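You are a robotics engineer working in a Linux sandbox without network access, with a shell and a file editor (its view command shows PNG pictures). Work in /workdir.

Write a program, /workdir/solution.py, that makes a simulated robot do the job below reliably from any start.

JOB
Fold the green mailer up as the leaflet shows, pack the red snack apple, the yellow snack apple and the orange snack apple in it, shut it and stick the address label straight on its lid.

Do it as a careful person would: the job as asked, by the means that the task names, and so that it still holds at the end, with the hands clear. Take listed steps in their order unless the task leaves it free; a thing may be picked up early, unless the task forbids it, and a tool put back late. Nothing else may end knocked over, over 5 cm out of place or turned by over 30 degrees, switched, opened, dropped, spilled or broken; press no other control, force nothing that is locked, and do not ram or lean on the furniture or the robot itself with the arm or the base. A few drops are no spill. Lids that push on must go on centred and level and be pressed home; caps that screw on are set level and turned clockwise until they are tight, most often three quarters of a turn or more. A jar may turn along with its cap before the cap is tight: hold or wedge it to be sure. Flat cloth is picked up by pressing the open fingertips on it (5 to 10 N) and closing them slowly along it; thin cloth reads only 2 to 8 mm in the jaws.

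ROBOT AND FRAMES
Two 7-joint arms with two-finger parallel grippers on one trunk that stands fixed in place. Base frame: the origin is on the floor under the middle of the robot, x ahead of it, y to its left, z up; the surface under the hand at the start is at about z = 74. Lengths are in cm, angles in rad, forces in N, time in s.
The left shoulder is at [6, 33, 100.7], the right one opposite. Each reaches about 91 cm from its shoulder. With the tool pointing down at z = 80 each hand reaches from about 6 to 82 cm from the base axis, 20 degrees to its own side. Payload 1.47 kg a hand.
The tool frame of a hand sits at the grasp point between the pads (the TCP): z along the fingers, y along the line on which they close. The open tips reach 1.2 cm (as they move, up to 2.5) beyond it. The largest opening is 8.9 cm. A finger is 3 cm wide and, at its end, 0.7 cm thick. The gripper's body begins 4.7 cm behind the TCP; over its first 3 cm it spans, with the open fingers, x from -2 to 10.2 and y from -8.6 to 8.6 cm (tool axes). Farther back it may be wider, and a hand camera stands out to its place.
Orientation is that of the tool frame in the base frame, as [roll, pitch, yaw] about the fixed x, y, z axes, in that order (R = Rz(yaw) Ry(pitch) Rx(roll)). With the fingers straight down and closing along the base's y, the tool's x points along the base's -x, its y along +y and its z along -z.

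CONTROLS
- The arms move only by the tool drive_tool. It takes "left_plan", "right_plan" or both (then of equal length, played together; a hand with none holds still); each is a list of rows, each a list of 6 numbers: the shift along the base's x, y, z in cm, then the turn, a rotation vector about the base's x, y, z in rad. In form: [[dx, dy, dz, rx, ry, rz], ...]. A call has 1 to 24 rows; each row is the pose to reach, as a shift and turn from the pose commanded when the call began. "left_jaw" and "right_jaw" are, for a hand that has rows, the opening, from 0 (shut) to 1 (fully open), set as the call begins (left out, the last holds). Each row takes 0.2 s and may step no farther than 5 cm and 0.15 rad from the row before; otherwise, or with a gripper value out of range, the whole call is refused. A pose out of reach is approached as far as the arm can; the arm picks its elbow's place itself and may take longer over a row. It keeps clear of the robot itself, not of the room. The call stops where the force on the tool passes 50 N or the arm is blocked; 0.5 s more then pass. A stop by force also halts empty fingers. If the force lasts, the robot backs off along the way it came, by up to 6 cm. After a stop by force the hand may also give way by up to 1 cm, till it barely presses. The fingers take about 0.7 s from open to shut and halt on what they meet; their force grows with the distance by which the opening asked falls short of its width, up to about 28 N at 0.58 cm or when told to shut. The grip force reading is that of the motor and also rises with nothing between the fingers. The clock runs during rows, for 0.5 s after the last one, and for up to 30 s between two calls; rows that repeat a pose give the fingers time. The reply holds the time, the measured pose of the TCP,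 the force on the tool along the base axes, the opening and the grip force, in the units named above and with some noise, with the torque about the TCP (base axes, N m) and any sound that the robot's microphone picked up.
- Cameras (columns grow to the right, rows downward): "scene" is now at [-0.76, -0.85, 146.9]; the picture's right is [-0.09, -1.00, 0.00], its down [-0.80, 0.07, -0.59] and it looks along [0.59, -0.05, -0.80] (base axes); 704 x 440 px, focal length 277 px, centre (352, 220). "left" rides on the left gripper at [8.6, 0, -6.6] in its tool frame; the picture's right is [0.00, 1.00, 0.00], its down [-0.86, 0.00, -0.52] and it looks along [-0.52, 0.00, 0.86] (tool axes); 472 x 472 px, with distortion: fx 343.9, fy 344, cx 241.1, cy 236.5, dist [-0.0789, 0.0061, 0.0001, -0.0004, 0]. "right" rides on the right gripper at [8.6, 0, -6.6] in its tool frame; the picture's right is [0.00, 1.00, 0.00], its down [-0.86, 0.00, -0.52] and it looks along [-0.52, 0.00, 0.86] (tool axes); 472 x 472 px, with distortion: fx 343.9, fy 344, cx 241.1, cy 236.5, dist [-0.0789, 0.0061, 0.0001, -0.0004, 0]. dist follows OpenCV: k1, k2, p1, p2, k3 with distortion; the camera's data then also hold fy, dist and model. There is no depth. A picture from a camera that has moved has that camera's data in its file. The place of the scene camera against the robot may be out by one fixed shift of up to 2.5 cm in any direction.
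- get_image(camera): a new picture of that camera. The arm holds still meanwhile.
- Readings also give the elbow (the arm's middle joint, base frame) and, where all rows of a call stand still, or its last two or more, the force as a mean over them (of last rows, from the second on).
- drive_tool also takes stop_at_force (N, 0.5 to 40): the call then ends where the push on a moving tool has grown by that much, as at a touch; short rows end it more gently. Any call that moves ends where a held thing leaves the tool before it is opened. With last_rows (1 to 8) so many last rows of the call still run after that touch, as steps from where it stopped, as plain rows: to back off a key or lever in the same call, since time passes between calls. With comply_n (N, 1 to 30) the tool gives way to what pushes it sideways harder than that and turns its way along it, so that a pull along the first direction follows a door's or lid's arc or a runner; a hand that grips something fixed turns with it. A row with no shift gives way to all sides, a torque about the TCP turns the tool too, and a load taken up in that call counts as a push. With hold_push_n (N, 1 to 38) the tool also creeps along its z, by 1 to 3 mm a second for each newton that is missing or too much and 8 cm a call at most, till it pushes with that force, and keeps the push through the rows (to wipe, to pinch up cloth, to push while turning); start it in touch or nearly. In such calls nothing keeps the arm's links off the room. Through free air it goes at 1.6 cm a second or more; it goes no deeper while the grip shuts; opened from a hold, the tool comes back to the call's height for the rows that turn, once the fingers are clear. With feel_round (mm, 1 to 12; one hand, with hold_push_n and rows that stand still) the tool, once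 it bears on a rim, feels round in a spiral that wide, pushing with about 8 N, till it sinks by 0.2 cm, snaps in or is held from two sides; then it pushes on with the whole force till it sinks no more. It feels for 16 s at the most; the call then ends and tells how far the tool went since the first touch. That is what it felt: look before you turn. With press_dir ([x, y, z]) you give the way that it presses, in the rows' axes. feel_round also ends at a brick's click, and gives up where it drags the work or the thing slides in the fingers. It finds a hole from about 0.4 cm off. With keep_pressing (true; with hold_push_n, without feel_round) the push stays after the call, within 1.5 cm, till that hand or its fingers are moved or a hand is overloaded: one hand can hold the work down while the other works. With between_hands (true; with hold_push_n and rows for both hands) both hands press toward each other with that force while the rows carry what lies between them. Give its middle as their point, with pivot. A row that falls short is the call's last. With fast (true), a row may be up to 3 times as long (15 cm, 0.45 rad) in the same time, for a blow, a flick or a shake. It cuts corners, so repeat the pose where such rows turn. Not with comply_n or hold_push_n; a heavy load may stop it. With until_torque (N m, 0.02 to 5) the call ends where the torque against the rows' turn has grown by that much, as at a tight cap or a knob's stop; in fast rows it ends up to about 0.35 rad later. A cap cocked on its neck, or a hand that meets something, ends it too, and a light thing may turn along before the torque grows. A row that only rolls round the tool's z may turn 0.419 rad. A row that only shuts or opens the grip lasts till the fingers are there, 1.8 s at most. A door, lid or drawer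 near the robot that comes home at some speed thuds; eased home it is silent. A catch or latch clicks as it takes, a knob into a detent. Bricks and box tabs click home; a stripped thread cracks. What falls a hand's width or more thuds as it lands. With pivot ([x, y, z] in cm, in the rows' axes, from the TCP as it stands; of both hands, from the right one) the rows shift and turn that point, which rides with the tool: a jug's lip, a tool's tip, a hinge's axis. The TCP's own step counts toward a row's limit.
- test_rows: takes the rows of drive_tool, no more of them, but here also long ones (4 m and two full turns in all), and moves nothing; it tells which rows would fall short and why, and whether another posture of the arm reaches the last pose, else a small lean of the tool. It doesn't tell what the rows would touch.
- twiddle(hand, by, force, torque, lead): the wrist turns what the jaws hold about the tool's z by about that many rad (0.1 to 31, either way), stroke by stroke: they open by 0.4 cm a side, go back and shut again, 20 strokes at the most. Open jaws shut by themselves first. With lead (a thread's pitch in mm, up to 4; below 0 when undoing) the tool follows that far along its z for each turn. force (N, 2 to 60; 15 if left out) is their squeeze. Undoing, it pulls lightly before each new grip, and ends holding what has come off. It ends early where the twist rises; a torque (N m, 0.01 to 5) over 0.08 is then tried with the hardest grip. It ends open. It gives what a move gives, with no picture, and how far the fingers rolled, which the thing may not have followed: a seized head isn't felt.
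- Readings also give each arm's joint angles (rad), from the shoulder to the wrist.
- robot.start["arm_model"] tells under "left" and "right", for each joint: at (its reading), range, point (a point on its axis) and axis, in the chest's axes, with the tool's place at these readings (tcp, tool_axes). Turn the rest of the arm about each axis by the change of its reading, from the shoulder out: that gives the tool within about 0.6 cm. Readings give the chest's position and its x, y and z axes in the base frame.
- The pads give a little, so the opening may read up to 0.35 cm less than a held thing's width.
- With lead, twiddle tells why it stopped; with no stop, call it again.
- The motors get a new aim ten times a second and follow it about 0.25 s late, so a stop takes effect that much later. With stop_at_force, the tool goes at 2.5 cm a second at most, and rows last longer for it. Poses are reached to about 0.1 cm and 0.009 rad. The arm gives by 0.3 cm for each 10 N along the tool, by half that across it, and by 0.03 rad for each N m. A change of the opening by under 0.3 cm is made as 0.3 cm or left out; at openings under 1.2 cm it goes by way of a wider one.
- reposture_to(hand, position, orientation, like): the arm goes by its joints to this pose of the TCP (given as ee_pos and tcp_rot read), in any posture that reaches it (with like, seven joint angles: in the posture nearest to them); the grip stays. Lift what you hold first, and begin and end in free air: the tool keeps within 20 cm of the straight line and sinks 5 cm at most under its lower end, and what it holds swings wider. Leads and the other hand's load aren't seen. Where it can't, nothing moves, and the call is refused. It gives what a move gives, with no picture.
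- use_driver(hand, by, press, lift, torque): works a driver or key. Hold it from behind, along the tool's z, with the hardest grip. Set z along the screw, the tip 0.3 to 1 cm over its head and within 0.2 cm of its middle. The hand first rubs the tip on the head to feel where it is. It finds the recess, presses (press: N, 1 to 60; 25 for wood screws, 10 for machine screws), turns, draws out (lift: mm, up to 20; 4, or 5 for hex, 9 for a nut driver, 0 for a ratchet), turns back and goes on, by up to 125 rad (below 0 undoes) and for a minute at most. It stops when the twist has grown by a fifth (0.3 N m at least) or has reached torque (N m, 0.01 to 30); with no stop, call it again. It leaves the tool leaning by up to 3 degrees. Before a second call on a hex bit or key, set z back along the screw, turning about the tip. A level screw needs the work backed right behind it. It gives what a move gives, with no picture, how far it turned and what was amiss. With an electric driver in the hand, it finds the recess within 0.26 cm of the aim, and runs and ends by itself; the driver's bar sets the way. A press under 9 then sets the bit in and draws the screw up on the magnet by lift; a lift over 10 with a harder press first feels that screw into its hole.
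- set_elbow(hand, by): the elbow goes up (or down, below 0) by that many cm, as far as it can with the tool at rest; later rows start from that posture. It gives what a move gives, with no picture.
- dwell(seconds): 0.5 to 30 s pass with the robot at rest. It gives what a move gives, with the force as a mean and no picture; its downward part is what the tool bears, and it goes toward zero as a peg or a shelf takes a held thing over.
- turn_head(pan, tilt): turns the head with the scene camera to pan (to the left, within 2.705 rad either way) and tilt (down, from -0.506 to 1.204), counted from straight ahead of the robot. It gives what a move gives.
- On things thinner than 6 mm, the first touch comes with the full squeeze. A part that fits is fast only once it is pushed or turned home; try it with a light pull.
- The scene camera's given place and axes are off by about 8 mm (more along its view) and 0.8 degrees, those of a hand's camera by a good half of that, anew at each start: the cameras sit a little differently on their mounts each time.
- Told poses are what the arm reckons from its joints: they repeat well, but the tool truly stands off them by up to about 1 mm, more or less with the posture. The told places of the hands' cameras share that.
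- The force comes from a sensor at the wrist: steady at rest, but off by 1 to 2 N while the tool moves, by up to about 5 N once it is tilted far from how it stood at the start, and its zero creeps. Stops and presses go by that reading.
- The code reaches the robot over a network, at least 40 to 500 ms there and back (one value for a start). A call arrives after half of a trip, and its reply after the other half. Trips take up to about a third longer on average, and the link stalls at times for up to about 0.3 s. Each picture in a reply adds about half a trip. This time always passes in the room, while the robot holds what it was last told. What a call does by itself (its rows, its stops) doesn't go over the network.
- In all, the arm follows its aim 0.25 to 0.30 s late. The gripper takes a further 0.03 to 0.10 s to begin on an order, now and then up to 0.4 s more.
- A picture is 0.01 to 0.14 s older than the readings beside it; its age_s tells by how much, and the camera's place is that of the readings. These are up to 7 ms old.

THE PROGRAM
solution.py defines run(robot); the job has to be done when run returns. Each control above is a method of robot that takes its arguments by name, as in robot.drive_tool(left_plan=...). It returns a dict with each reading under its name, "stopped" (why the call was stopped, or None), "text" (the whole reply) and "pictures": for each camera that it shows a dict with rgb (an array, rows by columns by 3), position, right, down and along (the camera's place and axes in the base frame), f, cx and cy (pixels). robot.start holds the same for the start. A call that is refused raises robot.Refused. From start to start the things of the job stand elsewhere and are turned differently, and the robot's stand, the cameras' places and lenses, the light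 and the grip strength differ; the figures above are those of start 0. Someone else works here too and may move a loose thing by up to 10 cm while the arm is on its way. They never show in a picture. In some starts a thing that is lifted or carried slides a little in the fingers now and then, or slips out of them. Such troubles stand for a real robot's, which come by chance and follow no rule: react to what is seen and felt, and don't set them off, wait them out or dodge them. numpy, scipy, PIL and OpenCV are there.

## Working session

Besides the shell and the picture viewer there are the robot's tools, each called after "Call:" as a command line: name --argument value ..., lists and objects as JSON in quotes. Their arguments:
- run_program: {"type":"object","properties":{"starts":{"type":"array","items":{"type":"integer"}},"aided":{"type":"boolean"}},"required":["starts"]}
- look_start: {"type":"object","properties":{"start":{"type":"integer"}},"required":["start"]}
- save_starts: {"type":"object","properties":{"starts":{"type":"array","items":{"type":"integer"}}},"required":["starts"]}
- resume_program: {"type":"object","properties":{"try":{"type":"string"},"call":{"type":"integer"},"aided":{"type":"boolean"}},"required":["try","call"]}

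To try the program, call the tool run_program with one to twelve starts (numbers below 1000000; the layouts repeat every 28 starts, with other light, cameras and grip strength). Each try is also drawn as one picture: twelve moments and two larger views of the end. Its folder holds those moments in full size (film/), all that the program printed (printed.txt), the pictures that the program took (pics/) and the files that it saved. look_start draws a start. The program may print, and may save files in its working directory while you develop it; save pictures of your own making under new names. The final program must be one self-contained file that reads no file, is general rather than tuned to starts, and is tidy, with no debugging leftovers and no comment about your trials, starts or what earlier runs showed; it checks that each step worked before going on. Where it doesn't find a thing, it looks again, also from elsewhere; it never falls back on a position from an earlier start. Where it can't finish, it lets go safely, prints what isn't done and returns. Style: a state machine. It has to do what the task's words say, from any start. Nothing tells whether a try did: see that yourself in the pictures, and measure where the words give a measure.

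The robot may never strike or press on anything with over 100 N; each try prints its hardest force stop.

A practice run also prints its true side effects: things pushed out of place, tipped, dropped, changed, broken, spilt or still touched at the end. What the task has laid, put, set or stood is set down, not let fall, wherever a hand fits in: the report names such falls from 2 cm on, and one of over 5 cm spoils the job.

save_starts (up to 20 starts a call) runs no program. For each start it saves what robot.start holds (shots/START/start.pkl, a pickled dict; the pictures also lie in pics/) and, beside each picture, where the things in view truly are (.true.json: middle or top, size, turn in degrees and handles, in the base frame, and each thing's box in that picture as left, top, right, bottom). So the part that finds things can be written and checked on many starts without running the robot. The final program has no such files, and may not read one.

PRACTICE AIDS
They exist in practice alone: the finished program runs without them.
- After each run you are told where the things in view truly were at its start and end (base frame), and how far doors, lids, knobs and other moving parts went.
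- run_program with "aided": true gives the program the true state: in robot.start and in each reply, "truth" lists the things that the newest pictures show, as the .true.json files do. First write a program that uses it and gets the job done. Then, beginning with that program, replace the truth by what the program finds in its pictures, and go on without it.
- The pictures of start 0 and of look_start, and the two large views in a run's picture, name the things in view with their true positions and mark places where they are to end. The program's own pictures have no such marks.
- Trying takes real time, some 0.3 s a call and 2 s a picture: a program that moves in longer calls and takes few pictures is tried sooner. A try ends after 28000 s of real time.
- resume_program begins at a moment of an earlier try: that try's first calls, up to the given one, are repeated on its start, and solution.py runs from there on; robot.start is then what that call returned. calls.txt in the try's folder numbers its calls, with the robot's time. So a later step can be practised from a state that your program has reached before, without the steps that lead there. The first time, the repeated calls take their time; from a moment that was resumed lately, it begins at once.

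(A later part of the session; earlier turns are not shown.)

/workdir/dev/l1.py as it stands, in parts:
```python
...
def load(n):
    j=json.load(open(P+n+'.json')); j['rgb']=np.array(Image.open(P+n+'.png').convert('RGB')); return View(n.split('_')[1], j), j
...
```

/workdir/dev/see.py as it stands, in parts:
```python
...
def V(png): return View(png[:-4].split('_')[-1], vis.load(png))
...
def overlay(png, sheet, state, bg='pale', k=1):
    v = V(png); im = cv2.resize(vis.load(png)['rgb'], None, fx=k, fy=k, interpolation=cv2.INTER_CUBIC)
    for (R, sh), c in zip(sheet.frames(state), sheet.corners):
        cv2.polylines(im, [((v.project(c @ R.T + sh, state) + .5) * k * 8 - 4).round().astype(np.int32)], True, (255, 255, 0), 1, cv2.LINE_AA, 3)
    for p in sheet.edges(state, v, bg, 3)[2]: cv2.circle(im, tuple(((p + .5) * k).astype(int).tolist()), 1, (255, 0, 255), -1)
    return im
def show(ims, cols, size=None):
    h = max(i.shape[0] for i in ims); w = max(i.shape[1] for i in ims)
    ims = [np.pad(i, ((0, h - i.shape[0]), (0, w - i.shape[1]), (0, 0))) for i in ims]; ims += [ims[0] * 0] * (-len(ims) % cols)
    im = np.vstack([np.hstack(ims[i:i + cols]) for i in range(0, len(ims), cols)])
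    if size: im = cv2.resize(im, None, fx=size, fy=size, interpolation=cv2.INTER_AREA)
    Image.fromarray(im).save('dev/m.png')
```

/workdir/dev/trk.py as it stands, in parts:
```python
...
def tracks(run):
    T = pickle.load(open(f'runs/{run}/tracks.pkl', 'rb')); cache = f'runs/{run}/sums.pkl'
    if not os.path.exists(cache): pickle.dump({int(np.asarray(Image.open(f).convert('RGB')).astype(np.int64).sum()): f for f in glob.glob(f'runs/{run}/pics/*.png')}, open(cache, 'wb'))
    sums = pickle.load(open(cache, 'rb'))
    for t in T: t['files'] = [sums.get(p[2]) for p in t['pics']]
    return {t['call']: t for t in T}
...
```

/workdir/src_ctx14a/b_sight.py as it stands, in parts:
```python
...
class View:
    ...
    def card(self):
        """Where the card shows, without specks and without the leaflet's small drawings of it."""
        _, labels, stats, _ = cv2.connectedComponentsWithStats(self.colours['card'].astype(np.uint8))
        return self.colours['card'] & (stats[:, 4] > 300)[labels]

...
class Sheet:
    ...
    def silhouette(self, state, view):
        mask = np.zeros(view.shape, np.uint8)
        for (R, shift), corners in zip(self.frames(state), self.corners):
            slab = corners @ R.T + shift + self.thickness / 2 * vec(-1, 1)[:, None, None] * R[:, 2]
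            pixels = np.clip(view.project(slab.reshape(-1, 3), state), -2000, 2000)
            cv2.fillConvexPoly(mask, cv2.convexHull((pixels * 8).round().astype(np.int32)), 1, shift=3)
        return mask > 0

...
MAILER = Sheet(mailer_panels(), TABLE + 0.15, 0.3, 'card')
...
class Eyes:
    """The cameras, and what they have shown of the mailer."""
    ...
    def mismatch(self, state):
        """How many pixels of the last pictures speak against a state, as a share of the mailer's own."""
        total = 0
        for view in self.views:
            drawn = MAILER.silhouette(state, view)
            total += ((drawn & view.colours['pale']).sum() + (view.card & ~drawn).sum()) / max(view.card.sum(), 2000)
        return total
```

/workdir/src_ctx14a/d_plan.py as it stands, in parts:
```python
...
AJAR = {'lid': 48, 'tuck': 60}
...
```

View /workdir/dev/m.png

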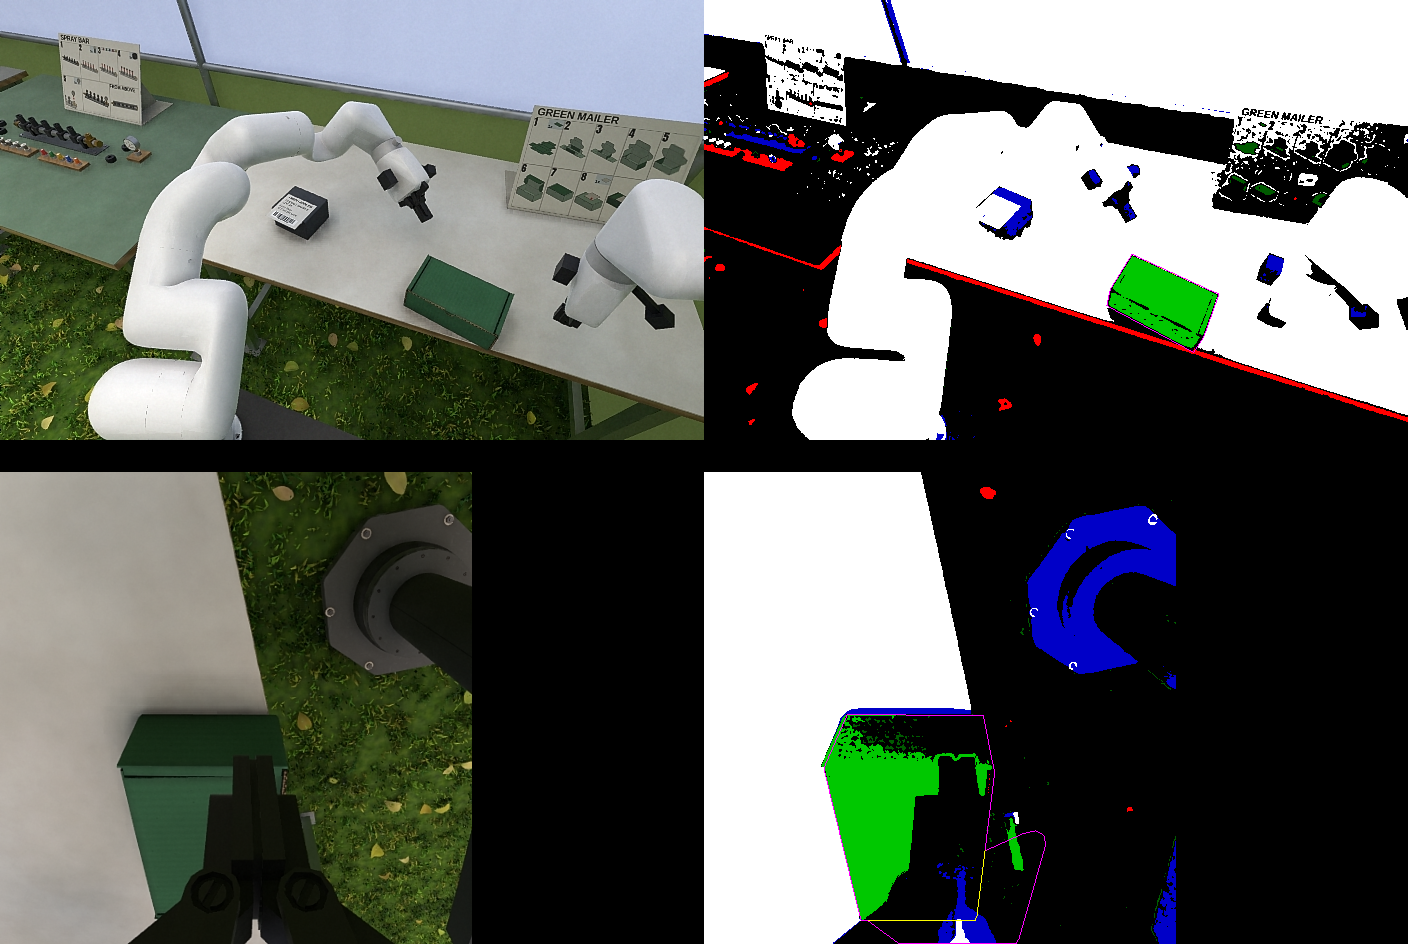

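```bash
cd /workdir; cat > dev/sh2.py <<'E'
exec(open('/workdir/dev/trk.py').read())
exec(open('src/c_moves.py').read()); exec(open('src/d_plan.py').read())
ims=[]
for run in sys.argv[1:]:
    run=run.split('/')[-1]
    T=tracks(run); t=T[max(T)]
    if t['after']['lid']<80: continue
    views=[V(f) for f in t['files']]
    e=Eyes.__new__(Eyes); e.views=views
    a=t['after']; out=[]
    for lid in (48,56,66):
        b={**a,**AJAR,'lid':lid}
        v=views[1]; rgb=vis.load(t['files'][1])['rgb']
        D=MAILER.silhouette(b,v)&~MAILER.silhouette(a,v)
        vis_=D&(rgb.max(axis=2)>45)
        out.append(f'{lid}: against {e.mismatch(b)-e.mismatch(a):.3f} if-true {vis_.sum()/(v.card.sum()+vis_.sum()):.2f}')
    print(run,f"x={a['x']:.0f}",' | '.join(out))
    ims.append(overlay(t['files'][1],MAILER,{**a,**AJAR}))
show(ims[:12],4,0.7)
E
python3 dev/sh2.py runs/067_* runs/060_* 2>&1 | tail -30; grep -n "TROUBLE\|STOP\|stopped" runs/067_start{186,169,191}/log.txt | cut -c1-260
```

```text
067_start169 x=49 48: against 0.613 if-true 0.39 | 56: against 0.598 if-true 0.39 | 66: against 0.529 if-true 0.35
067_start170 x=48 48: against 0.596 if-true 0.37 | 56: against 0.589 if-true 0.37 | 66: against 0.509 if-true 0.34
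067_start173 x=48 48: against 0.677 if-true 0.41 | 56: against 0.673 if-true 0.40 | 66: against 0.581 if-true 0.37
067_start176 x=48 48: against 0.536 if-true 0.38 | 56: against 0.502 if-true 0.37 | 66: against 0.438 if-true 0.33
067_start177 x=50 48: against 0.247 if-true 0.38 | 56: against 0.215 if-true 0.38 | 66: against 0.174 if-true 0.34
067_start180 x=48 48: against 0.649 if-true 0.39 | 56: against 0.638 if-true 0.39 | 66: against 0.547 if-true 0.35
067_start181 x=48 48: against 0.594 if-true 0.38 | 56: against 0.571 if-true 0.38 | 66: against 0.505 if-true 0.34
067_start186 x=45 48: against 0.638 if-true 0.38 | 56: against 0.631 if-true 0.39 | 66: against 0.551 if-true 0.36
067_start188 x=49 48: against 0.665 if-true 0.40 | 56: against 0.645 if-true 0.39 | 66: against 0.556 if-true 0.36
067_start190 x=48 48: against 0.641 if-true 0.39 | 56: against 0.642 if-true 0.39 | 66: against 0.558 if-true 0.36
067_start191 x=49 48: against 0.609 if-true 0.39 | 56: against 0.593 if-true 0.38 | 66: against 0.525 if-true 0.35
060_start102 x=45 48: against 0.100 if-true 0.12 | 56: against 0.189 if-true 0.19 | 66: against 0.249 if-true 0.22
060_start57 x=48 48: against 0.558 if-true 0.39 | 56: against 0.525 if-true 0.38 | 66: against 0.459 if-true 0.35
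060_start62 x=48 48: against 0.643 if-true 0.39 | 56: against 0.637 if-true 0.39 | 66: against 0.548 if-true 0.35
060_start63 x=48 48: against 0.668 if-true 0.40 | 56: against 0.650 if-true 0.40 | 66: against 0.561 if-true 0.36
060_start64 x=49 48: against 0.648 if-true 0.40 | 56: against 0.641 if-true 0.41 | 66: against 0.576 if-true 0.38
060_start70 x=46 48: against 0.609 if-true 0.38 | 56: against 0.620 if-true 0.39 | 66: against 0.551 if-true 0.36
060_start71 x=50 48: against 0.339 if-true 0.39 | 56: against 0.294 if-true 0.38 | 66: against 0.243 if-true 0.34
060_start75 x=48 48: against 0.576 if-true 0.39 | 56: against 0.540 if-true 0.38 | 66: against 0.477 if-true 0.35
060_start79 x=48 48: against 0.497 if-true 0.40 | 56: against 0.455 if-true 0.38 | 66: against 0.399 if-true 0.34
060_start80 x=46 48: against 0.630 if-true 0.38 | 56: against 0.618 if-true 0.38 | 66: against 0.533 if-true 0.35
runs/067_start186/log.txt:21:TROUBLE survey there is no room for the left ears
runs/067_start186/log.txt:42:TROUBLE survey there is no room for the left ears
runs/067_start186/log.txt:62:TROUBLE survey there is no room for the left ears
runs/067_start186/log.txt:82:TROUBLE survey there is no room for the left ears
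runs/067_start186/log.txt:103:TROUBLE survey there is no room for the left ears
runs/067_start186/log.txt:135:  116 311s clear_way/park/set_apple_down R [-46.59   6.4    1.89] F[0 0 0] g5.47 J[ 0.2  0.8 -0.8  1.8  0.7  0.9 -2.5] E[ 29 -31 119] STOP stopped in row 8 (right hand): the force on the tool changed by as much as was asked; the 
runs/067_start186/log.txt:147:  128 332s clear_way/park/set_apple_down R [-48.76  24.43   1.76] F[ 0  0 -1] g5.2 J[ 0.4  0.3 -0.9  2.4  0.5  0.6 -2.4] E[ 18 -33 128] STOP stopped in row 8 (right hand): the force on the tool changed by as much as was asked; the
runs/067_start186/log.txt:159:  140 352s clear_way/park/set_apple_down R [-49.61  14.29   1.74] F[0 0 0] g5.3 J[ 0.3  0.6 -0.8  2.1  0.6  0.8 -2. ] E[ 26 -32 123] STOP stopped in row 8 (right hand): the force on the tool changed by as much as was asked; the 
runs/067_start186/log.txt:224:  198 450s slide/steer_blank L [-13.41   9.45   0.33] F[ 0 -2  2] g0.0 J[ 0.7  1.   0.   1.2 -0.1  0.7 -1.4] E[ 26  15 113] R [11.82 14.1   0.01] F[0 0 1] g0.0 J[-1.1  0.4  1.   2.5 -0.6  0.5  2.4] E[ 15 -43 127] STOP stopped in r
runs/067_start186/log.txt:225:TROUBLE slide stopped in row 5 (right hand): the force on the tool passed its limit at 50 N (the readings are from after the stop); the commanded pose is now the measured one
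runs/067_start186/log.txt:253:  222 493s slide/steer_blank L [-8.72 12.45  0.21] F[ 1 -1  2] g0.0 J[ 0.8  1.   0.1  1.2 -0.1  0.8 -1.2] E[ 26  14 112] R [16.52 14.34  0.01] F[0 1 1] g0.0 J[-1.2  0.3  0.9  2.5 -0.5  0.5  2.2] E[ 15 -43 128] STOP stopped in row 
runs/067_start186/log.txt:254:TROUBLE slide stopped in row 8 (right hand): the force on the tool passed its limit at 50 N (the readings are from after the stop); the commanded pose is now the measured one
runs/067_start186/log.txt:280:  244 531s slide/steer_blank L [-15.48   9.95  -0.03] F[-2 -2  4] g0.0 J[ 0.7  1.   0.1  1.2 -0.1  1.  -1. ] E[ 26  15 113] R [ 9.73 15.38 -0.01] F[ 0 -2  2] g0.0 J[-1.   0.4  0.9  2.3 -0.6  0.6  2.1] E[ 17 -44 126] STOP stopped i
runs/067_start186/log.txt:281:TROUBLE slide stopped in row 7 (right hand): the force on the tool passed its limit at 50 N (the readings are from after the stop); the commanded pose is now the measured one
runs/067_start186/log.txt:409:  356 719s ears/fold_ears/flatten R [6.25 7.05 4.19] F[ 0 -2  2] g0.0 J[-0.8  0.5  0.5  2.2  0.8  1.1  2.2] E[ 20 -44 124] STOP stopped in row 2 (right hand): the force on the tool changed by as much as was asked; the 
runs/067_start186/log.txt:596:  521 1026s latch/seat_side l [-6.91  5.79 16.86] F[-1 -2  3] g0.31 J[-0.6  1.1  1.2  1.8  0.4  0.7 -1.9] E[ 31  45 112] R [ 9.27 -1.03  7.24] F[-1  0  0] g0.0 J[-0.3  0.2  0.7  2.3 -0.1  0.7 -2.5] E[ 15 -33 129] STOP stopped in r
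runs/067_start186/log.txt:654:  572 1125s pack/set_apple_down R [-4.61  2.24  2.05] F[-1  1  0] g5.03 J[ 0.4  0.4  0.1  2.3  0.2  0.3 -2.8] E[ 20 -26 126] STOP stopped in row 21 (right hand): the force on the tool changed by as much as was asked; the
runs/067_start186/log.txt:681:  596 1173s pack/set_apple_down R [3.92 2.17 2.14] F[-1  0  1] g5.37 J[ 0.5  0.3  0.   2.2 -0.5  0.6 -2.3] E[ 19 -26 127] STOP stopped in row 21 (right hand): the force on the tool changed by as much as was asked; the
runs/067_start186/log.txt:703:  615 1209s pack/set_apple_down R [-0.28 -2.51  2.13] F[0 0 1] g5.58 J[ 1.   0.3 -0.4  2.3  0.2  0.5 -2.7] E[ 15 -24 127] STOP stopped in row 21 (right hand): the force on the tool changed by as much as was asked; the
runs/067_start186/log.txt:858:  744 1440s stick/lay_label/dab R [5.12 3.34 7.18] F[0 0 1] g0.0 J[ 0.4  0.1 -0.2  2.4  0.   0.7  1.9] E[ 13 -31 130] STOP stopped in row 5 (right hand): the force on the tool changed by as much as was asked; the 
runs/067_start186/log.txt:861:  747 1444s stick/lay_label/dab R [2.17 3.28 7.16] F[0 0 1] g0.0 J[ 0.4  0.1 -0.1  2.3  0.   0.7  2. ] E[ 13 -30 129] STOP stopped in row 5 (right hand): the force on the tool changed by as much as was asked; the 
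runs/067_start186/log.txt:864:  750 1448s stick/lay_label/dab R [5.18 0.41 7.05] F[0 0 1] g0.0 J[ 0.4 -0.  -0.1  2.5  0.   0.7  2. ] E[ 11 -32 130] STOP stopped in row 6 (right hand): the force on the tool changed by as much as was asked; the 
runs/067_start186/log.txt:884:  768 1475s smooth/smooth_label/dab R [5.17 3.38 7.17] F[0 0 1] g0.0 J[ 0.3  0.1 -0.1  2.4  0.   0.7  2. ] E[ 13 -31 130] STOP stopped in row 5 (right hand): the force on the tool changed by as much as was asked; the 
runs/067_start186/log.txt:887:  771 1480s smooth/smooth_label/dab R [1.74 3.47 7.16] F[0 0 1] g0.0 J[ 0.3  0.1 -0.   2.3  0.   0.7  2. ] E[ 14 -30 129] STOP stopped in row 5 (right hand): the force on the tool changed by as much as was asked; the 
runs/067_start186/log.txt:890:  774 1483s smooth/smooth_label/dab R [-1.55  3.46  7.16] F[0 0 1] g0.0 J[ 0.4  0.1 -0.   2.3  0.   0.7  2.1] E[ 15 -30 129] STOP stopped in row 5 (right hand): the force on the tool changed by as much as was asked; the 
runs/067_start186/log.txt:893:  777 1487s smooth/smooth_label/dab R [-1.45  0.19  7.03] F[0 0 1] g0.0 J[ 0.4  0.1  0.   2.4 -0.   0.7  2.1] E[ 13 -30 130] STOP stopped in row 6 (right hand): the force on the tool changed by as much as was asked; the 
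runs/067_start186/log.txt:896:  780 1491s smooth/smooth_label/dab R [1.72 0.16 7.04] F[0 1 1] g0.0 J[ 0.4  0.  -0.   2.4  0.   0.7  2.1] E[ 11 -31 130] STOP stopped in row 6 (right hand): the force on the tool changed by as much as was asked; the 
runs/067_start186/log.txt:899:  783 1495s smooth/smooth_label/dab R [5.14 0.11 7.02] F[0 1 1] g0.0 J[ 0.3 -0.  -0.   2.5 -0.   0.7  2. ] E[ 10 -32 130] STOP stopped in row 5 (right hand): the force on the tool changed by as much as was asked; the 
runs/067_start186/log.txt:902:  786 1499s smooth/smooth_label/dab R [ 5.07 -3.13  6.9 ] F[0 0 1] g0.0 J[ 0.3 -0.1 -0.   2.6  0.   0.7  2. ] E[  8 -33 130] STOP stopped in row 6 (right hand): the force on the tool changed by as much as was asked; the 
runs/067_start186/log.txt:905:  789 1503s smooth/smooth_label/dab R [ 1.78 -3.12  6.9 ] F[0 0 1] g0.0 J[ 0.4 -0.1  0.   2.5 -0.   0.7  2.1] E[  9 -32 130] STOP stopped in row 6 (right hand): the force on the tool changed by as much as was asked; the 
runs/067_start186/log.txt:908:  792 1507s smooth/smooth_label/dab R [-1.48 -3.15  6.9 ] F[0 0 1] g0.0 J[ 0.4 -0.   0.1  2.5  0.   0.7  2.2] E[ 11 -31 130] STOP stopped in row 6 (right hand): the force on the tool changed by as much as was asked; the 
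runs/067_start169/log.txt:32:  28 92s clear_way/park/set_apple_down R [33.46 -4.93  1.79] F[0 1 0] g5.2 J[ 1.6 -0.5 -1.9  2.5 -0.8  0.7 -1.5] E[ 11 -49 125] STOP stopped in row 8 (right hand): the force on the tool changed by as much as was asked; the 
runs/067_start169/log.txt:111:  98 208s front_wall/fold_front_wall L [-1.87 -2.01  4.57] F[ 0 -1  3] g0.0 J[ 0.8  0.2 -0.2  2.3  1.1  0.5  1.2] E[ 15  25 128] STOP stopped in row 5 (right hand): the force on the tool passed its limit at 50 N (the reading
runs/067_start169/log.txt:112:TROUBLE front wall stopped in row 5 (right hand): the force on the tool passed its limit at 50 N (the readings are from after the stop); the commanded pose is now the measured one
runs/067_start169/log.txt:203:  177 353s ears/fold_ears/flatten L [-6.16  7.02  4.24] F[ 0 -1  3] g0.0 J[-0.1  0.7  0.6  2.   1.1  0.5  2.5] E[ 28  32 121] STOP stopped in row 2 (left hand): the force on the tool changed by as much as was asked; the c
runs/067_start169/log.txt:277:  242 465s latch/seat_side L [-9.27 -1.    7.19] F[0 0 3] g0.0 J[-0.2  0.6  1.   1.9 -0.6  0.9 -2. ] E[ 25  32 123] STOP stopped in row 8 (left hand): the force on the tool changed by as much as was asked; the c
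runs/067_start169/log.txt:354:  310 588s latch/seat_side R [ 9.34 -0.95  7.2 ] F[0 0 1] g0.0 J[-0.5  0.4  1.1  2.2 -0.5  0.8 -2.2] E[ 21 -37 126] STOP stopped in row 8 (right hand): the force on the tool changed by as much as was asked; the 
runs/067_start169/log.txt:398:  347 650s pack/set_apple_down R [-4.45  2.09  2.08] F[ 0  0 -1] g5.16 J[ 0.5  0.5  0.2  2.1 -0.1  0.3 -2.4] E[ 22 -23 124] STOP stopped in row 21 (right hand): the force on the tool changed by as much as was asked; the
runs/067_start169/log.txt:420:  366 689s pack/set_apple_down R [3.83 2.2  2.04] F[0 0 0] g5.12 J[ 1.   0.5 -0.4  2.  -0.1  0.7 -2.4] E[ 17 -18 124] STOP stopped in row 21 (right hand): the force on the tool changed by as much as was asked; the
runs/067_start169/log.txt:442:  385 728s pack/set_apple_down R [-0.36 -2.51  2.11] F[0 0 0] g5.16 J[ 2.8 -0.8 -2.   2.  -1.   0.9 -1.8] E[ 30 -36 119] STOP stopped in row 21 (right hand): the force on the tool changed by as much as was asked; the
runs/067_start169/log.txt:603:  520 969s stick/lay_label/dab R [5.11 3.44 7.21] F[0 0 1] g0.0 J[ 0.1  0.3  0.3  2.1 -0.1  0.8  2.2] E[ 18 -30 128] STOP stopped in row 5 (right hand): the force on the tool changed by as much as was asked; the 
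runs/067_start169/log.txt:606:  523 972s stick/lay_label/dab R [2.11 3.28 7.27] F[-1  0  0] g0.0 J[ 0.1  0.3  0.3  2.1 -0.1  0.8  2.3] E[ 20 -30 127] STOP stopped in row 5 (right hand): the force on the tool changed by as much as was asked; the 
runs/067_start169/log.txt:609:  526 976s stick/lay_label/dab R [5.14 0.31 7.29] F[0 0 0] g0.0 J[ 0.1  0.2  0.3  2.2 -0.1  0.7  2.3] E[ 16 -30 128] STOP stopped in row 5 (right hand): the force on the tool changed by as much as was asked; the 
runs/067_start169/log.txt:626:  541 997s smooth/smooth_label/dab R [5.14 3.5  7.16] F[-1 -1  0] g0.0 J[ 0.1  0.3  0.4  2.1 -0.1  0.8  2.3] E[ 19 -30 128] STOP stopped in row 5 (right hand): the force on the tool changed by as much as was asked; the 
runs/067_start169/log.txt:629:  544 1001s smooth/smooth_label/dab R [1.77 3.41 7.15] F[-1  0  0] g0.0 J[ 0.1  0.3  0.4  2.  -0.2  0.8  2.3] E[ 20 -29 127] STOP stopped in row 5 (right hand): the force on the tool changed by as much as was asked; the 
runs/067_start169/log.txt:632:  547 1005s smooth/smooth_label/dab R [-1.51  3.39  7.19] F[-1  0  0] g0.0 J[ 0.2  0.4  0.4  2.  -0.2  0.8  2.4] E[ 21 -28 126] STOP stopped in row 5 (right hand): the force on the tool changed by as much as was asked; the 
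runs/067_start169/log.txt:635:  550 1008s smooth/smooth_label/dab R [-1.5   0.2   7.06] F[0 0 1] g0.0 J[ 0.2  0.3  0.4  2.1 -0.2  0.8  2.4] E[ 19 -28 127] STOP stopped in row 6 (right hand): the force on the tool changed by as much as was asked; the 
runs/067_start169/log.txt:638:  553 1012s smooth/smooth_label/dab R [1.79 0.23 7.04] F[ 0 -1  1] g0.0 J[ 0.2  0.3  0.4  2.1 -0.1  0.8  2.4] E[ 18 -29 128] STOP stopped in row 6 (right hand): the force on the tool changed by as much as was asked; the 
runs/067_start169/log.txt:641:  556 1016s smooth/smooth_label/dab R [5.07 0.07 7.04] F[ 0 -1  0] g0.0 J[ 0.1  0.2  0.3  2.2 -0.1  0.7  2.3] E[ 16 -30 129] STOP stopped in row 6 (right hand): the force on the tool changed by as much as was asked; the 
runs/067_start169/log.txt:644:  559 1020s smooth/smooth_label/dab R [ 5.11 -3.14  6.9 ] F[0 0 0] g0.0 J[ 0.1  0.1  0.4  2.3 -0.1  0.7  2.3] E[ 14 -30 129] STOP stopped in row 6 (right hand): the force on the tool changed by as much as was asked; the 
runs/067_start169/log.txt:647:  562 1024s smooth/smooth_label/dab R [ 1.81 -3.11  6.91] F[0 0 0] g0.0 J[ 0.2  0.2  0.4  2.2 -0.1  0.7  2.4] E[ 16 -29 129] STOP stopped in row 6 (right hand): the force on the tool changed by as much as was asked; the 
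runs/067_start169/log.txt:650:  565 1028s smooth/smooth_label/dab R [-1.49 -3.18  6.89] F[0 0 1] g0.0 J[ 0.2  0.3  0.4  2.2 -0.1  0.8  2.4] E[ 17 -28 128] STOP stopped in row 6 (right hand): the force on the tool changed by as much as was asked; the 
runs/067_start191/log.txt:35:  31 98s clear_way/park/set_apple_down R [31.56 21.71  1.84] F[0 0 0] g5.36 J[ 2.2 -0.7 -2.2  2.  -0.8  0.9 -1.6] E[ 22 -48 120] STOP stopped in row 8 (right hand): the force on the tool changed by as much as was asked; the 
runs/067_start191/log.txt:115:  102 231s front_wall/fold_front_wall L [-1.81 -1.96  4.41] F[-1 -1  3] g0.0 J[ 0.9  0.2 -0.3  2.3  1.1  0.6  1.2] E[ 15  25 128] STOP stopped in row 6 (right hand): the force on the tool passed its limit at 50 N (the reading
runs/067_start191/log.txt:116:TROUBLE front wall stopped in row 6 (right hand): the force on the tool passed its limit at 50 N (the readings are from after the stop); the commanded pose is now the measured one
runs/067_start191/log.txt:276:  240 499s latch/latch_side L [-8.35 -0.95  3.52] F[0 0 2] g4.68 J[ 0.2  0.5  0.6  2.  -0.4  0.8 -2.2] E[ 24  27 124] STOP stopped in row 2 (left hand): the held thing left the tool; the commanded pose is now the 
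runs/067_start191/log.txt:316:  277 574s clear_way/park/set_apple_down R [35.53  3.92  1.78] F[0 0 0] g5.36 J[-0.7  0.4  0.4  2.2 -0.3  0.6 -1.9] E[ 19 -41 126] STOP stopped in row 8 (right hand): the force on the tool changed by as much as was asked; the 
runs/067_start191/log.txt:385:  339 695s latch/seat_side R [ 9.34 -1.    7.23] F[1 0 1] g0.0 J[-0.3  0.3  0.8  2.2 -0.3  0.8 -2.4] E[ 18 -33 128] STOP stopped in row 8 (right hand): the force on the tool changed by as much as was asked; the 
runs/067_start191/log.txt:424:  371 757s pack/set_apple_down R [-4.55  2.09  2.14] F[1 0 0] g5.27 J[ 0.2  0.5  0.5  2.  -0.4  0.4 -2.1] E[ 24 -27 123] STOP stopped in row 21 (right hand): the force on the tool changed by as much as was asked; the
runs/067_start191/log.txt:447:  391 801s pack/set_apple_down R [3.88 2.25 2.12] F[0 1 0] g5.33 J[ 0.6  0.5  0.1  2.  -0.5  0.7 -2.1] E[ 21 -23 124] STOP stopped in row 21 (right hand): the force on the tool changed by as much as was asked; the
runs/067_start191/log.txt:469:  410 843s pack/set_apple_down R [-0.35 -2.5   2.11] F[0 1 0] g5.36 J[ 2.9 -0.8 -2.1  2.  -0.9  0.9 -1.8] E[ 28 -34 120] STOP stopped in row 21 (right hand): the force on the tool changed by as much as was asked; the
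runs/067_start191/log.txt:630:  545 1108s stick/lay_label/dab R [5.14 3.36 7.21] F[1 1 1] g0.0 J[ 0.3  0.3  0.1  2.1 -0.   0.8  2.2] E[ 18 -29 128] STOP stopped in row 5 (right hand): the force on the tool changed by as much as was asked; the 
runs/067_start191/log.txt:633:  548 1112s stick/lay_label/dab R [2.13 3.34 7.21] F[1 0 1] g0.0 J[ 0.3  0.3  0.1  2.  -0.1  0.8  2.2] E[ 19 -28 127] STOP stopped in row 5 (right hand): the force on the tool changed by as much as was asked; the 
runs/067_start191/log.txt:636:  551 1116s stick/lay_label/dab R [5.22 0.34 7.1 ] F[1 1 1] g0.0 J[ 0.3  0.2  0.1  2.2 -0.   0.7  2.2] E[ 16 -29 128] STOP stopped in row 5 (right hand): the force on the tool changed by as much as was asked; the 
runs/067_start191/log.txt:654:  567 1140s smooth/smooth_label/dab R [5.01 3.5  7.19] F[0 1 1] g0.0 J[ 0.2  0.3  0.2  2.1 -0.1  0.8  2.2] E[ 18 -29 128] STOP stopped in row 5 (right hand): the force on the tool changed by as much as was asked; the 
runs/067_start191/log.txt:657:  570 1144s smooth/smooth_label/dab R [1.85 3.42 7.19] F[1 1 1] g0.0 J[ 0.3  0.3  0.2  2.  -0.1  0.8  2.3] E[ 19 -28 127] STOP stopped in row 5 (right hand): the force on the tool changed by as much as was asked; the 
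runs/067_start191/log.txt:660:  573 1148s smooth/smooth_label/dab R [-1.55  3.48  7.19] F[1 1 1] g0.0 J[ 0.3  0.4  0.2  1.9 -0.1  0.8  2.3] E[ 21 -27 126] STOP stopped in row 5 (right hand): the force on the tool changed by as much as was asked; the 
runs/067_start191/log.txt:663:  576 1152s smooth/smooth_label/dab R [-1.51  0.17  7.05] F[0 1 1] g0.0 J[ 0.4  0.3  0.2  2.1 -0.1  0.8  2.4] E[ 19 -27 127] STOP stopped in row 5 (right hand): the force on the tool changed by as much as was asked; the 
runs/067_start191/log.txt:666:  579 1157s smooth/smooth_label/dab R [1.85 0.14 7.06] F[1 1 1] g0.0 J[ 0.3  0.3  0.2  2.1 -0.1  0.8  2.3] E[ 18 -28 128] STOP stopped in row 6 (right hand): the force on the tool changed by as much as was asked; the 
runs/067_start191/log.txt:669:  582 1161s smooth/smooth_label/dab R [5.07 0.12 7.05] F[1 1 2] g0.0 J[ 0.3  0.2  0.2  2.2 -0.   0.7  2.2] E[ 16 -29 129] STOP stopped in row 6 (right hand): the force on the tool changed by as much as was asked; the 
runs/067_start191/log.txt:672:  585 1166s smooth/smooth_label/dab R [ 5.09 -3.13  6.92] F[0 1 1] g0.0 J[ 0.3  0.1  0.2  2.3 -0.   0.7  2.3] E[ 14 -30 129] STOP stopped in row 6 (right hand): the force on the tool changed by as much as was asked; the 
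runs/067_start191/log.txt:675:  588 1170s smooth/smooth_label/dab R [ 1.81 -3.13  6.92] F[1 0 1] g0.0 J[ 0.3  0.2  0.2  2.2 -0.1  0.7  2.3] E[ 15 -29 129] STOP stopped in row 6 (right hand): the force on the tool changed by as much as was asked; the 
runs/067_start191/log.txt:678:  591 1174s smooth/smooth_label/dab R [-1.49 -3.17  6.94] F[0 0 1] g0.0 J[ 0.4  0.2  0.2  2.2 -0.1  0.8  2.4] E[ 17 -27 128] STOP stopped in row 6 (right hand): the force on the tool changed by as much as was asked; the 
```

View /workdir/dev/m.png

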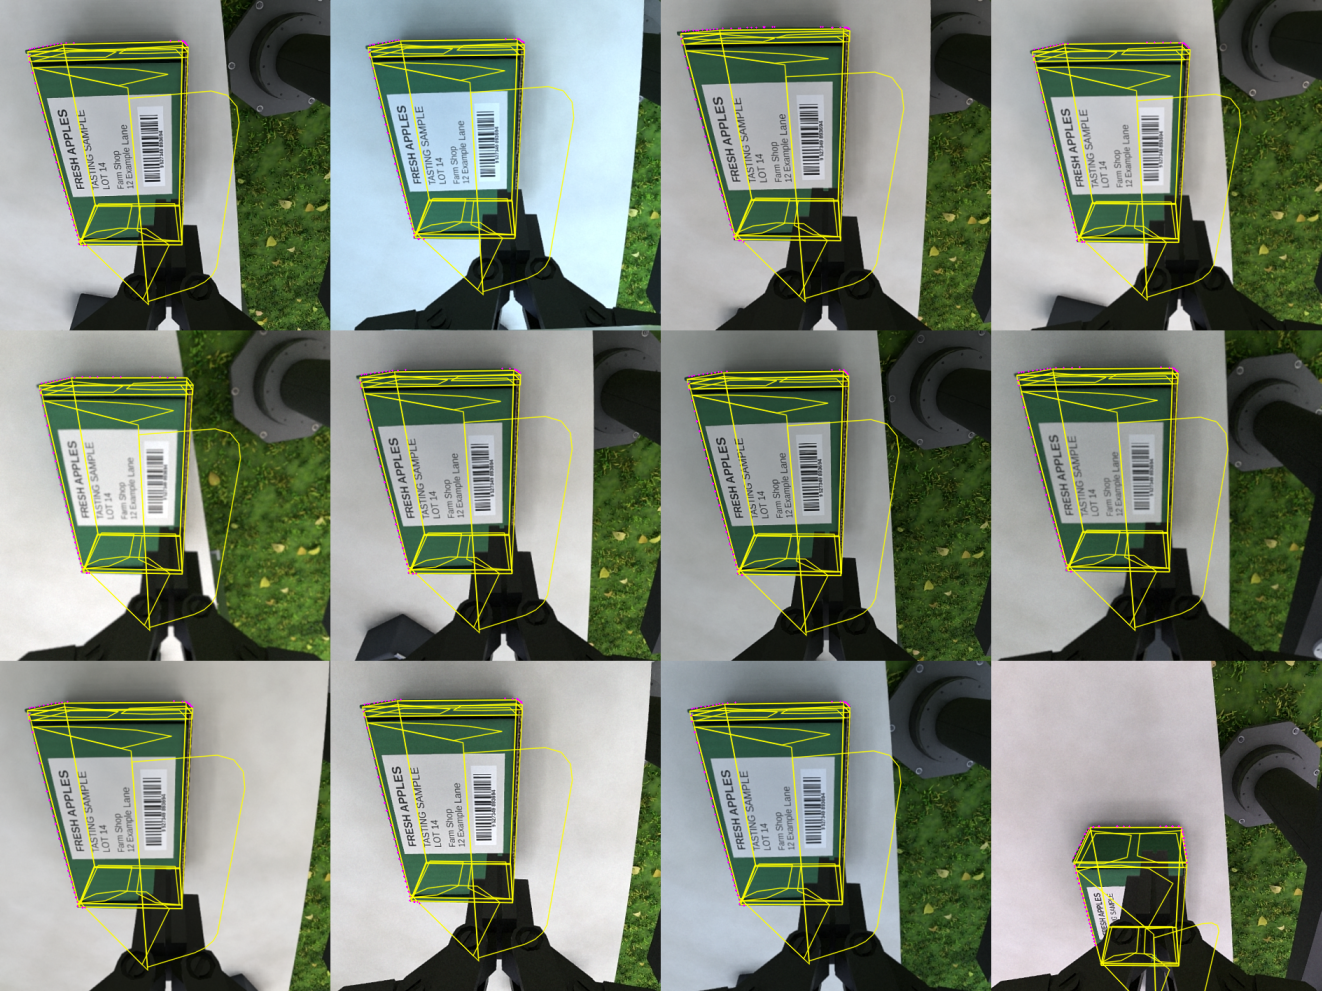

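```bash
cd /workdir; sed -n 150,433p src/a_core.py
```

```text
        return self.tip(vec(*point) + lead, fingers, camera)


# ---------------------------------------------------------------- the arms

@functools.lru_cache
def hand_shape(gap):
    """Points on the fingers, the camera and the wrist, in the tool frame."""
    reach, half = tip_reach(gap), gap / 2
    finger = [(half + 0.7, reach), (half + 1, reach - 2.5), (half + 2.2, reach - 4.3), (half + 3.7, reach - 5.8),
              (max(half + 4.1, 5.5), -7), (max(half + 2.5, 5.5), -9)]
    points = [(x, side * y, z) for x in (-1.6, 1.6) for side in (-1, 1) for y, z in finger]
    points += itertools.product((6.5, 10.2), (-2.3, 2.3), (-4.7, -7.4, -10))
    points += [(4.6 * cos(a), 4.6 * sin(a), z) for a in range(0, 360, 45) for z in range(-30, -9, 4)]
    return np.array(points)


def hand_points(pose, gap):
    return hand_shape(round(gap, 1)) @ pose.R.T + pose.p


class Kinematics:
    """Forward and inverse kinematics of one arm."""

    def __init__(self, model, chest):
        self.at = np.array(model['at'])
        self.limits = np.array(model['range'])
        self.points = np.array(model['point']) + chest
        self.axes = np.array([unit(a) for a in model['axis']])
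        self.tool = Pose(np.array(model['tcp']) + chest, np.array(model['tool_axes']).T)

    def chain(self, q):
        R, shift, points, joint_axes = np.eye(3), np.zeros(3), [], []
        for point, axis, turn in zip(self.points, self.axes, spin(self.axes * (q - self.at)[:, None])):
            points.append(R @ point + shift)
            joint_axes.append(R @ axis)
            shift = shift + R @ (point - turn @ point)
            R = R @ turn
        return Pose(R @ self.tool.p + shift, R @ self.tool.R), np.array(points), np.array(joint_axes)

    def refine(self, goal, q, rounds):
        """Damped steps toward the goal that also bring the elbow upright."""
        for left in range(rounds, -1, -1):
            now, points, joint_axes = self.chain(q)
            error = np.r_[(goal.p - now.p) / 30, turn_between(now.R, goal.R)]
            if left == 0:
                return q, norm(error)
            J = np.r_[np.cross(joint_axes, now.p - points).T / 30, joint_axes.T]
            inverse = J.T @ np.linalg.inv(J @ J.T + 1e-3 * np.eye(6))
            upright = -0.4 * q[2] * np.eye(7)[2] * (left > 3)
            dq = inverse @ error + upright - inverse @ (J @ upright)
            q = q + dq / max(1, np.abs(dq).max() / 0.4)
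            q[:6] = np.clip(q[:6], self.limits[:6, 0] + 0.03, self.limits[:6, 1] - 0.03)

    def posture(self, goal):
        """Joint angles at the goal with the elbow up and the wrist bent down, or None."""
        reach = goal.p - self.points[0]
        heading = math.atan2(reach[1], reach[0]) * self.axes[0][2]
        for roll in (0.0, 1.2, -1.2, 2.4, -2.4):
            q = vec(heading, 0.2, 0, 1.5, roll, 1.1, 0)
            twist = self.chain(q)[0].R.T @ goal.R
            q[6] = -math.atan2(twist[1, 0] - twist[0, 1], twist[0, 0] + twist[1, 1]) * np.sign(
                -self.axes[6] @ self.tool.R[:, 2])
            q, error = self.refine(goal, q, 22)
            if error < 5e-3 and q[5] > 0:
                q[6] = (q[6] + math.pi) % (2 * math.pi) - math.pi
                return q
        return None

    def passes(self, way, spare=0.13):
        """How many of these poses the arm gets through, with that much room left in its joints."""
        q = self.posture(way[0])
        if q is None:
            return 0
        for count, (start, end) in enumerate(zip(way[:1] + way, way)):
            for pose in start.steps_to(end, 6, 0.25):
                q, error = self.refine(pose, q, 4)
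                if error > 0.01 or q[3] < 0.72 or min(3.08 - q[3], q[5] - 0.02, *(3.05 - np.abs(q[[4, 6]]))) < spare:
                    return count
        return len(way)

    def follows(self, way, spare=0.13):
        return self.passes(way, spare) == len(way)


class Arm:
    """One arm: its readings, and the rows that take it somewhere."""

    def __init__(self, bot, name, model, chest):
        self.bot, self.name = bot, name
        self.side = 1 if name == 'right' else -1
        self.kinematics = Kinematics(model, chest)
        self.shoulder = self.kinematics.points[0]
        self.aim, self.jaw = self.pose, OPEN

    def reading(self, key):
        return np.array(self.bot.reply[f'{self.name}_{key}'], float)

    @property
    def pose(self):
        return Pose(self.reading('ee_pos'), Rotation.from_euler('xyz', self.reading('tcp_rot')).as_matrix())

    @property
    def joints(self):
        return self.reading('joint angles')

    @property
    def force(self):
        return self.reading('wrist_force')

    @property
    def gap(self):
        return float(self.reading('finger_gap'))

    @property
    def tip(self):
        return self.pose.back(-tip_reach(self.gap)).p

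    @property
    def twisted(self):
        """Whether the shoulder or the wrist has turned over, so that the arm no longer moves as rehearsed."""
        return abs(self.joints[2]) > 1.7 or self.joints[5] < -0.3

    @property
    def links(self):
        """Points along the arm, from its shoulder to its fingers."""
        joints = np.r_[self.kinematics.chain(self.joints)[1], [self.pose.back(5).p]]
        return np.concatenate([np.linspace(start, end, 8) for start, end in zip(joints, joints[1:])])

    def line(self, *way, step=3.0, turn=0.14):
        """Rows straight through the given poses."""
        rows = [self.aim]
        for pose in way:
            rows += rows[-1].steps_to(pose, step, turn)
        return rows[1:]

    def route(self, goal, *via):
        """Rows through free air: the TCP passes the via points while the joints turn evenly."""
        first, last = self.joints, self.kinematics.posture(goal)
        if last is None:
            raise Trouble(f'the {self.name} arm cannot reach {goal.p.round()}')
        last[6] = np.clip(last[6], -3.0, 3.0)
        points = np.array([self.aim.p, *via, goal.p])
        run = np.r_[0, np.cumsum(np.linalg.norm(np.diff(points, axis=0), axis=1))]
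        shares = np.linspace(0, 1, 61)
        turns = [self.kinematics.chain(first + s * (last - first))[0].R for s in shares]
        off_first, off_last = turn_between(turns[0], self.aim.R), turn_between(turns[-1], goal.R)
        dense = [Pose([np.interp(s * run[-1], run, points[:, i]) for i in range(3)],
                      spin((1 - s) * off_first + s * off_last) @ R) for s, R in zip(shares, turns)]
        cost = np.r_[0, np.cumsum([max(norm(b.p - a.p) / 4.8, norm(turn_between(a.R, b.R)) / 0.146) + 1e-9
                                   for a, b in zip(dense, dense[1:])])]
        rows = []
        for place in np.interp(np.linspace(0, cost[-1], math.ceil(cost[-1]) + 1)[1:], cost, np.arange(61)):
            i = min(int(place), 59)
            a, b, share = dense[i], dense[i + 1], place - i
            rows.append(Pose(a.p + share * (b.p - a.p), spin(share * turn_between(a.R, b.R)) @ a.R))
        return rows

    def free_route(self, goal, *via, gap=None):
        """The route to a goal, or a detour where that would brush against something."""
        def room(poses):
            return self.bot.clearance(self, np.concatenate(
                [hand_points(pose, max(self.gap, gap or 0)) for pose in poses]))

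        start, end = self.aim.p, goal.p
        outward = -self.side * Y
        shifts = [size * unit(way) for size in (6, 12, 18) for way in (UP, outward, -X, UP + outward, outward - X, X)]
        detours = [via] + [detour for shift in shifts
                           for detour in ([(start + end) / 2 + shift], [start + shift, end + shift])]
        enough, routes = min(2.5, room([self.aim, goal]) - 0.3), []
        for detour in detours:
            rows = self.route(goal, *detour)
            strain = leading(not self.kinematics.follows(rows[1:-1] or rows, spare) for spare in (0.13, 0.02))
            routes.append((min(room(rows), enough) - 20 * strain, rows))
            if routes[-1][0] >= enough:
                break
        return max(routes, key=lambda route: route[0])[1]

    def move(self, *way, gap=None, step=3.0, turn=0.14, **options):
        return self.bot.play({self: self.line(*way, step=step, turn=turn)}, {self: gap}, **options)

    def travel(self, goal, *via, gap=None):
        self.mind_elbow()
        self.bot.travel({self: self.free_route(goal, *via, gap=gap)}, gap)

    def swing_to(self, goal):
        """Goes to a pose by the joints, and so brings the elbow upright and the wrist down."""
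        self.bot.reply = self.bot.ask('reposture_to', hand=self.name, position=goal.p.tolist(),
                                      orientation=Rotation.from_matrix(goal.R).as_euler('xyz').tolist(),
                                      like=self.kinematics.posture(goal).tolist())
        for arm in self.bot.arms:
            arm.aim = arm.pose

    def raise_elbow(self, by=8):
        """Brings an elbow that has wandered to the side upright again."""
        _, lift, roll = self.joints[:3]
        if abs(math.sin(lift) * math.sin(roll)) > 0.2:
            with contextlib.suppress(self.bot.robot.Refused):
                self.bot.reply = self.bot.ask('set_elbow', hand=self.name, by=by)
                self.aim = self.pose

    def mind_elbow(self):
        """Keeps the elbow away from the wall."""
        if self.bot.clearance(self, self.reading('elbow')[None]) < 20:
            self.raise_elbow(20)

    def grip(self, gap):
        return self.bot.play({self: [self.aim]}, {self: gap})

    def press(self, pose, force):
        """Sets the fingertips down at a pose and bears on them with that force."""
        self.move(pose + 0.5 * UP)
        idle = self.force[2]
        self.move(pose + -0.2 * UP, step=0.25)
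        self.bear(idle + force)

    def bear(self, force):
        """Goes down or up a little till the upward force on the tool reads about so much."""
        for _ in range(5):
            miss = force - self.force[2]
            if abs(miss) < 2.5:
                return
            self.move(self.aim + -UP * np.clip(miss / 32, -0.3, 0.3))


class Bot:
    """Both arms, played together."""

    def __init__(self, robot, clearance):
        self.robot, self.reply, self.clearance, self.clicks = robot, robot.start, clearance, 0
        chest = np.array(robot.start['chest position'])
        self.left, self.right = self.arms = [
            Arm(self, name, robot.start['arm_model'][name], chest) for name in ('left', 'right')]

    def other(self, arm):
        return self.left if arm is self.right else self.right

    def ask(self, control, **arguments):
        """Uses a control, and listens for the clicks of the mailer's tabs."""
        reply = getattr(self.robot, control)(**arguments)
        self.clicks += reply['text'].partition('heard:')[2].split('\n')[0].count('click')
        return reply

    def play(self, plans, gaps=None, **options):
        """Runs the rows, and tells whether a touch that was asked for ended them. Any other stop is trouble,
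        unless card has only sprung out of open jaws, or an arm that touches nothing has lagged at its goal."""
        count = max(map(len, plans.values()))
        plans = {arm: (plan + plan[-1:] * count)[:count] for arm, plan in plans.items()}
        call = dict(options)
        for arm, plan in plans.items():
            call[f'{arm.name}_plan'] = [np.r_[pose.p - arm.aim.p, turn_between(arm.aim.R, pose.R)].tolist()
                                        for pose in plan[:24]]
            if gaps and gaps.get(arm) is not None:
                arm.jaw = gaps[arm]
                call[f'{arm.name}_jaw'] = min(1.0, arm.jaw / OPEN)
        self.reply = self.ask('drive_tool', **call)
        stopped, done = self.reply['stopped'] or '', min(count, 24)
        short = [arm.name for arm, plan in plans.items() if not arm.pose.near(plan[done - 1], 2.0, 0.1)]
        for arm in self.arms if stopped else plans:
            arm.aim = arm.pose if stopped or short else plans[arm][done - 1]
        named = [arm for arm in self.arms if f'{arm.name} hand' in stopped] or plans
        sprung = 'left the tool' in stopped and all(arm.jaw > 1 for arm in named)
        lagged = 'blocked' in stopped and not short and all(norm(arm.force) < 8 for arm in named)
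        if sprung and (row := re.search(r'row (\d+)', stopped)):
            done = min(int(row[1]), done)
            return self.play({arm: arm.line(plan[done - 1]) + plan[done:] for arm, plan in plans.items()},
                             gaps, **options)
        if stopped and 'stop_at_force' in options and not re.search('limit|blocked|left the tool', stopped):
            return True
        if short or stopped and not (sprung or lagged):
            raise Trouble(stopped or f'the {short[0]} arm fell short')
        return done < count and self.play(
            {arm: arm.line(plan[done], step=4.9, turn=0.149) + plan[done + 1:] for arm, plan in plans.items()},
            **options)

    def travel(self, plans, gap=None):
        """Runs rows through free air, and there makes up for what stops have shifted the arms' aims."""
        self.play(plans, dict.fromkeys(plans, gap))
        if any(norm(arm.pose.p - arm.aim.p) > 0.15 for arm in plans):
            self.reply = self.ask('dwell', seconds=0.5)
            for arm in plans:
                arm.aim = arm.pose
        for arm in plans:
            arm.mind_elbow()
```

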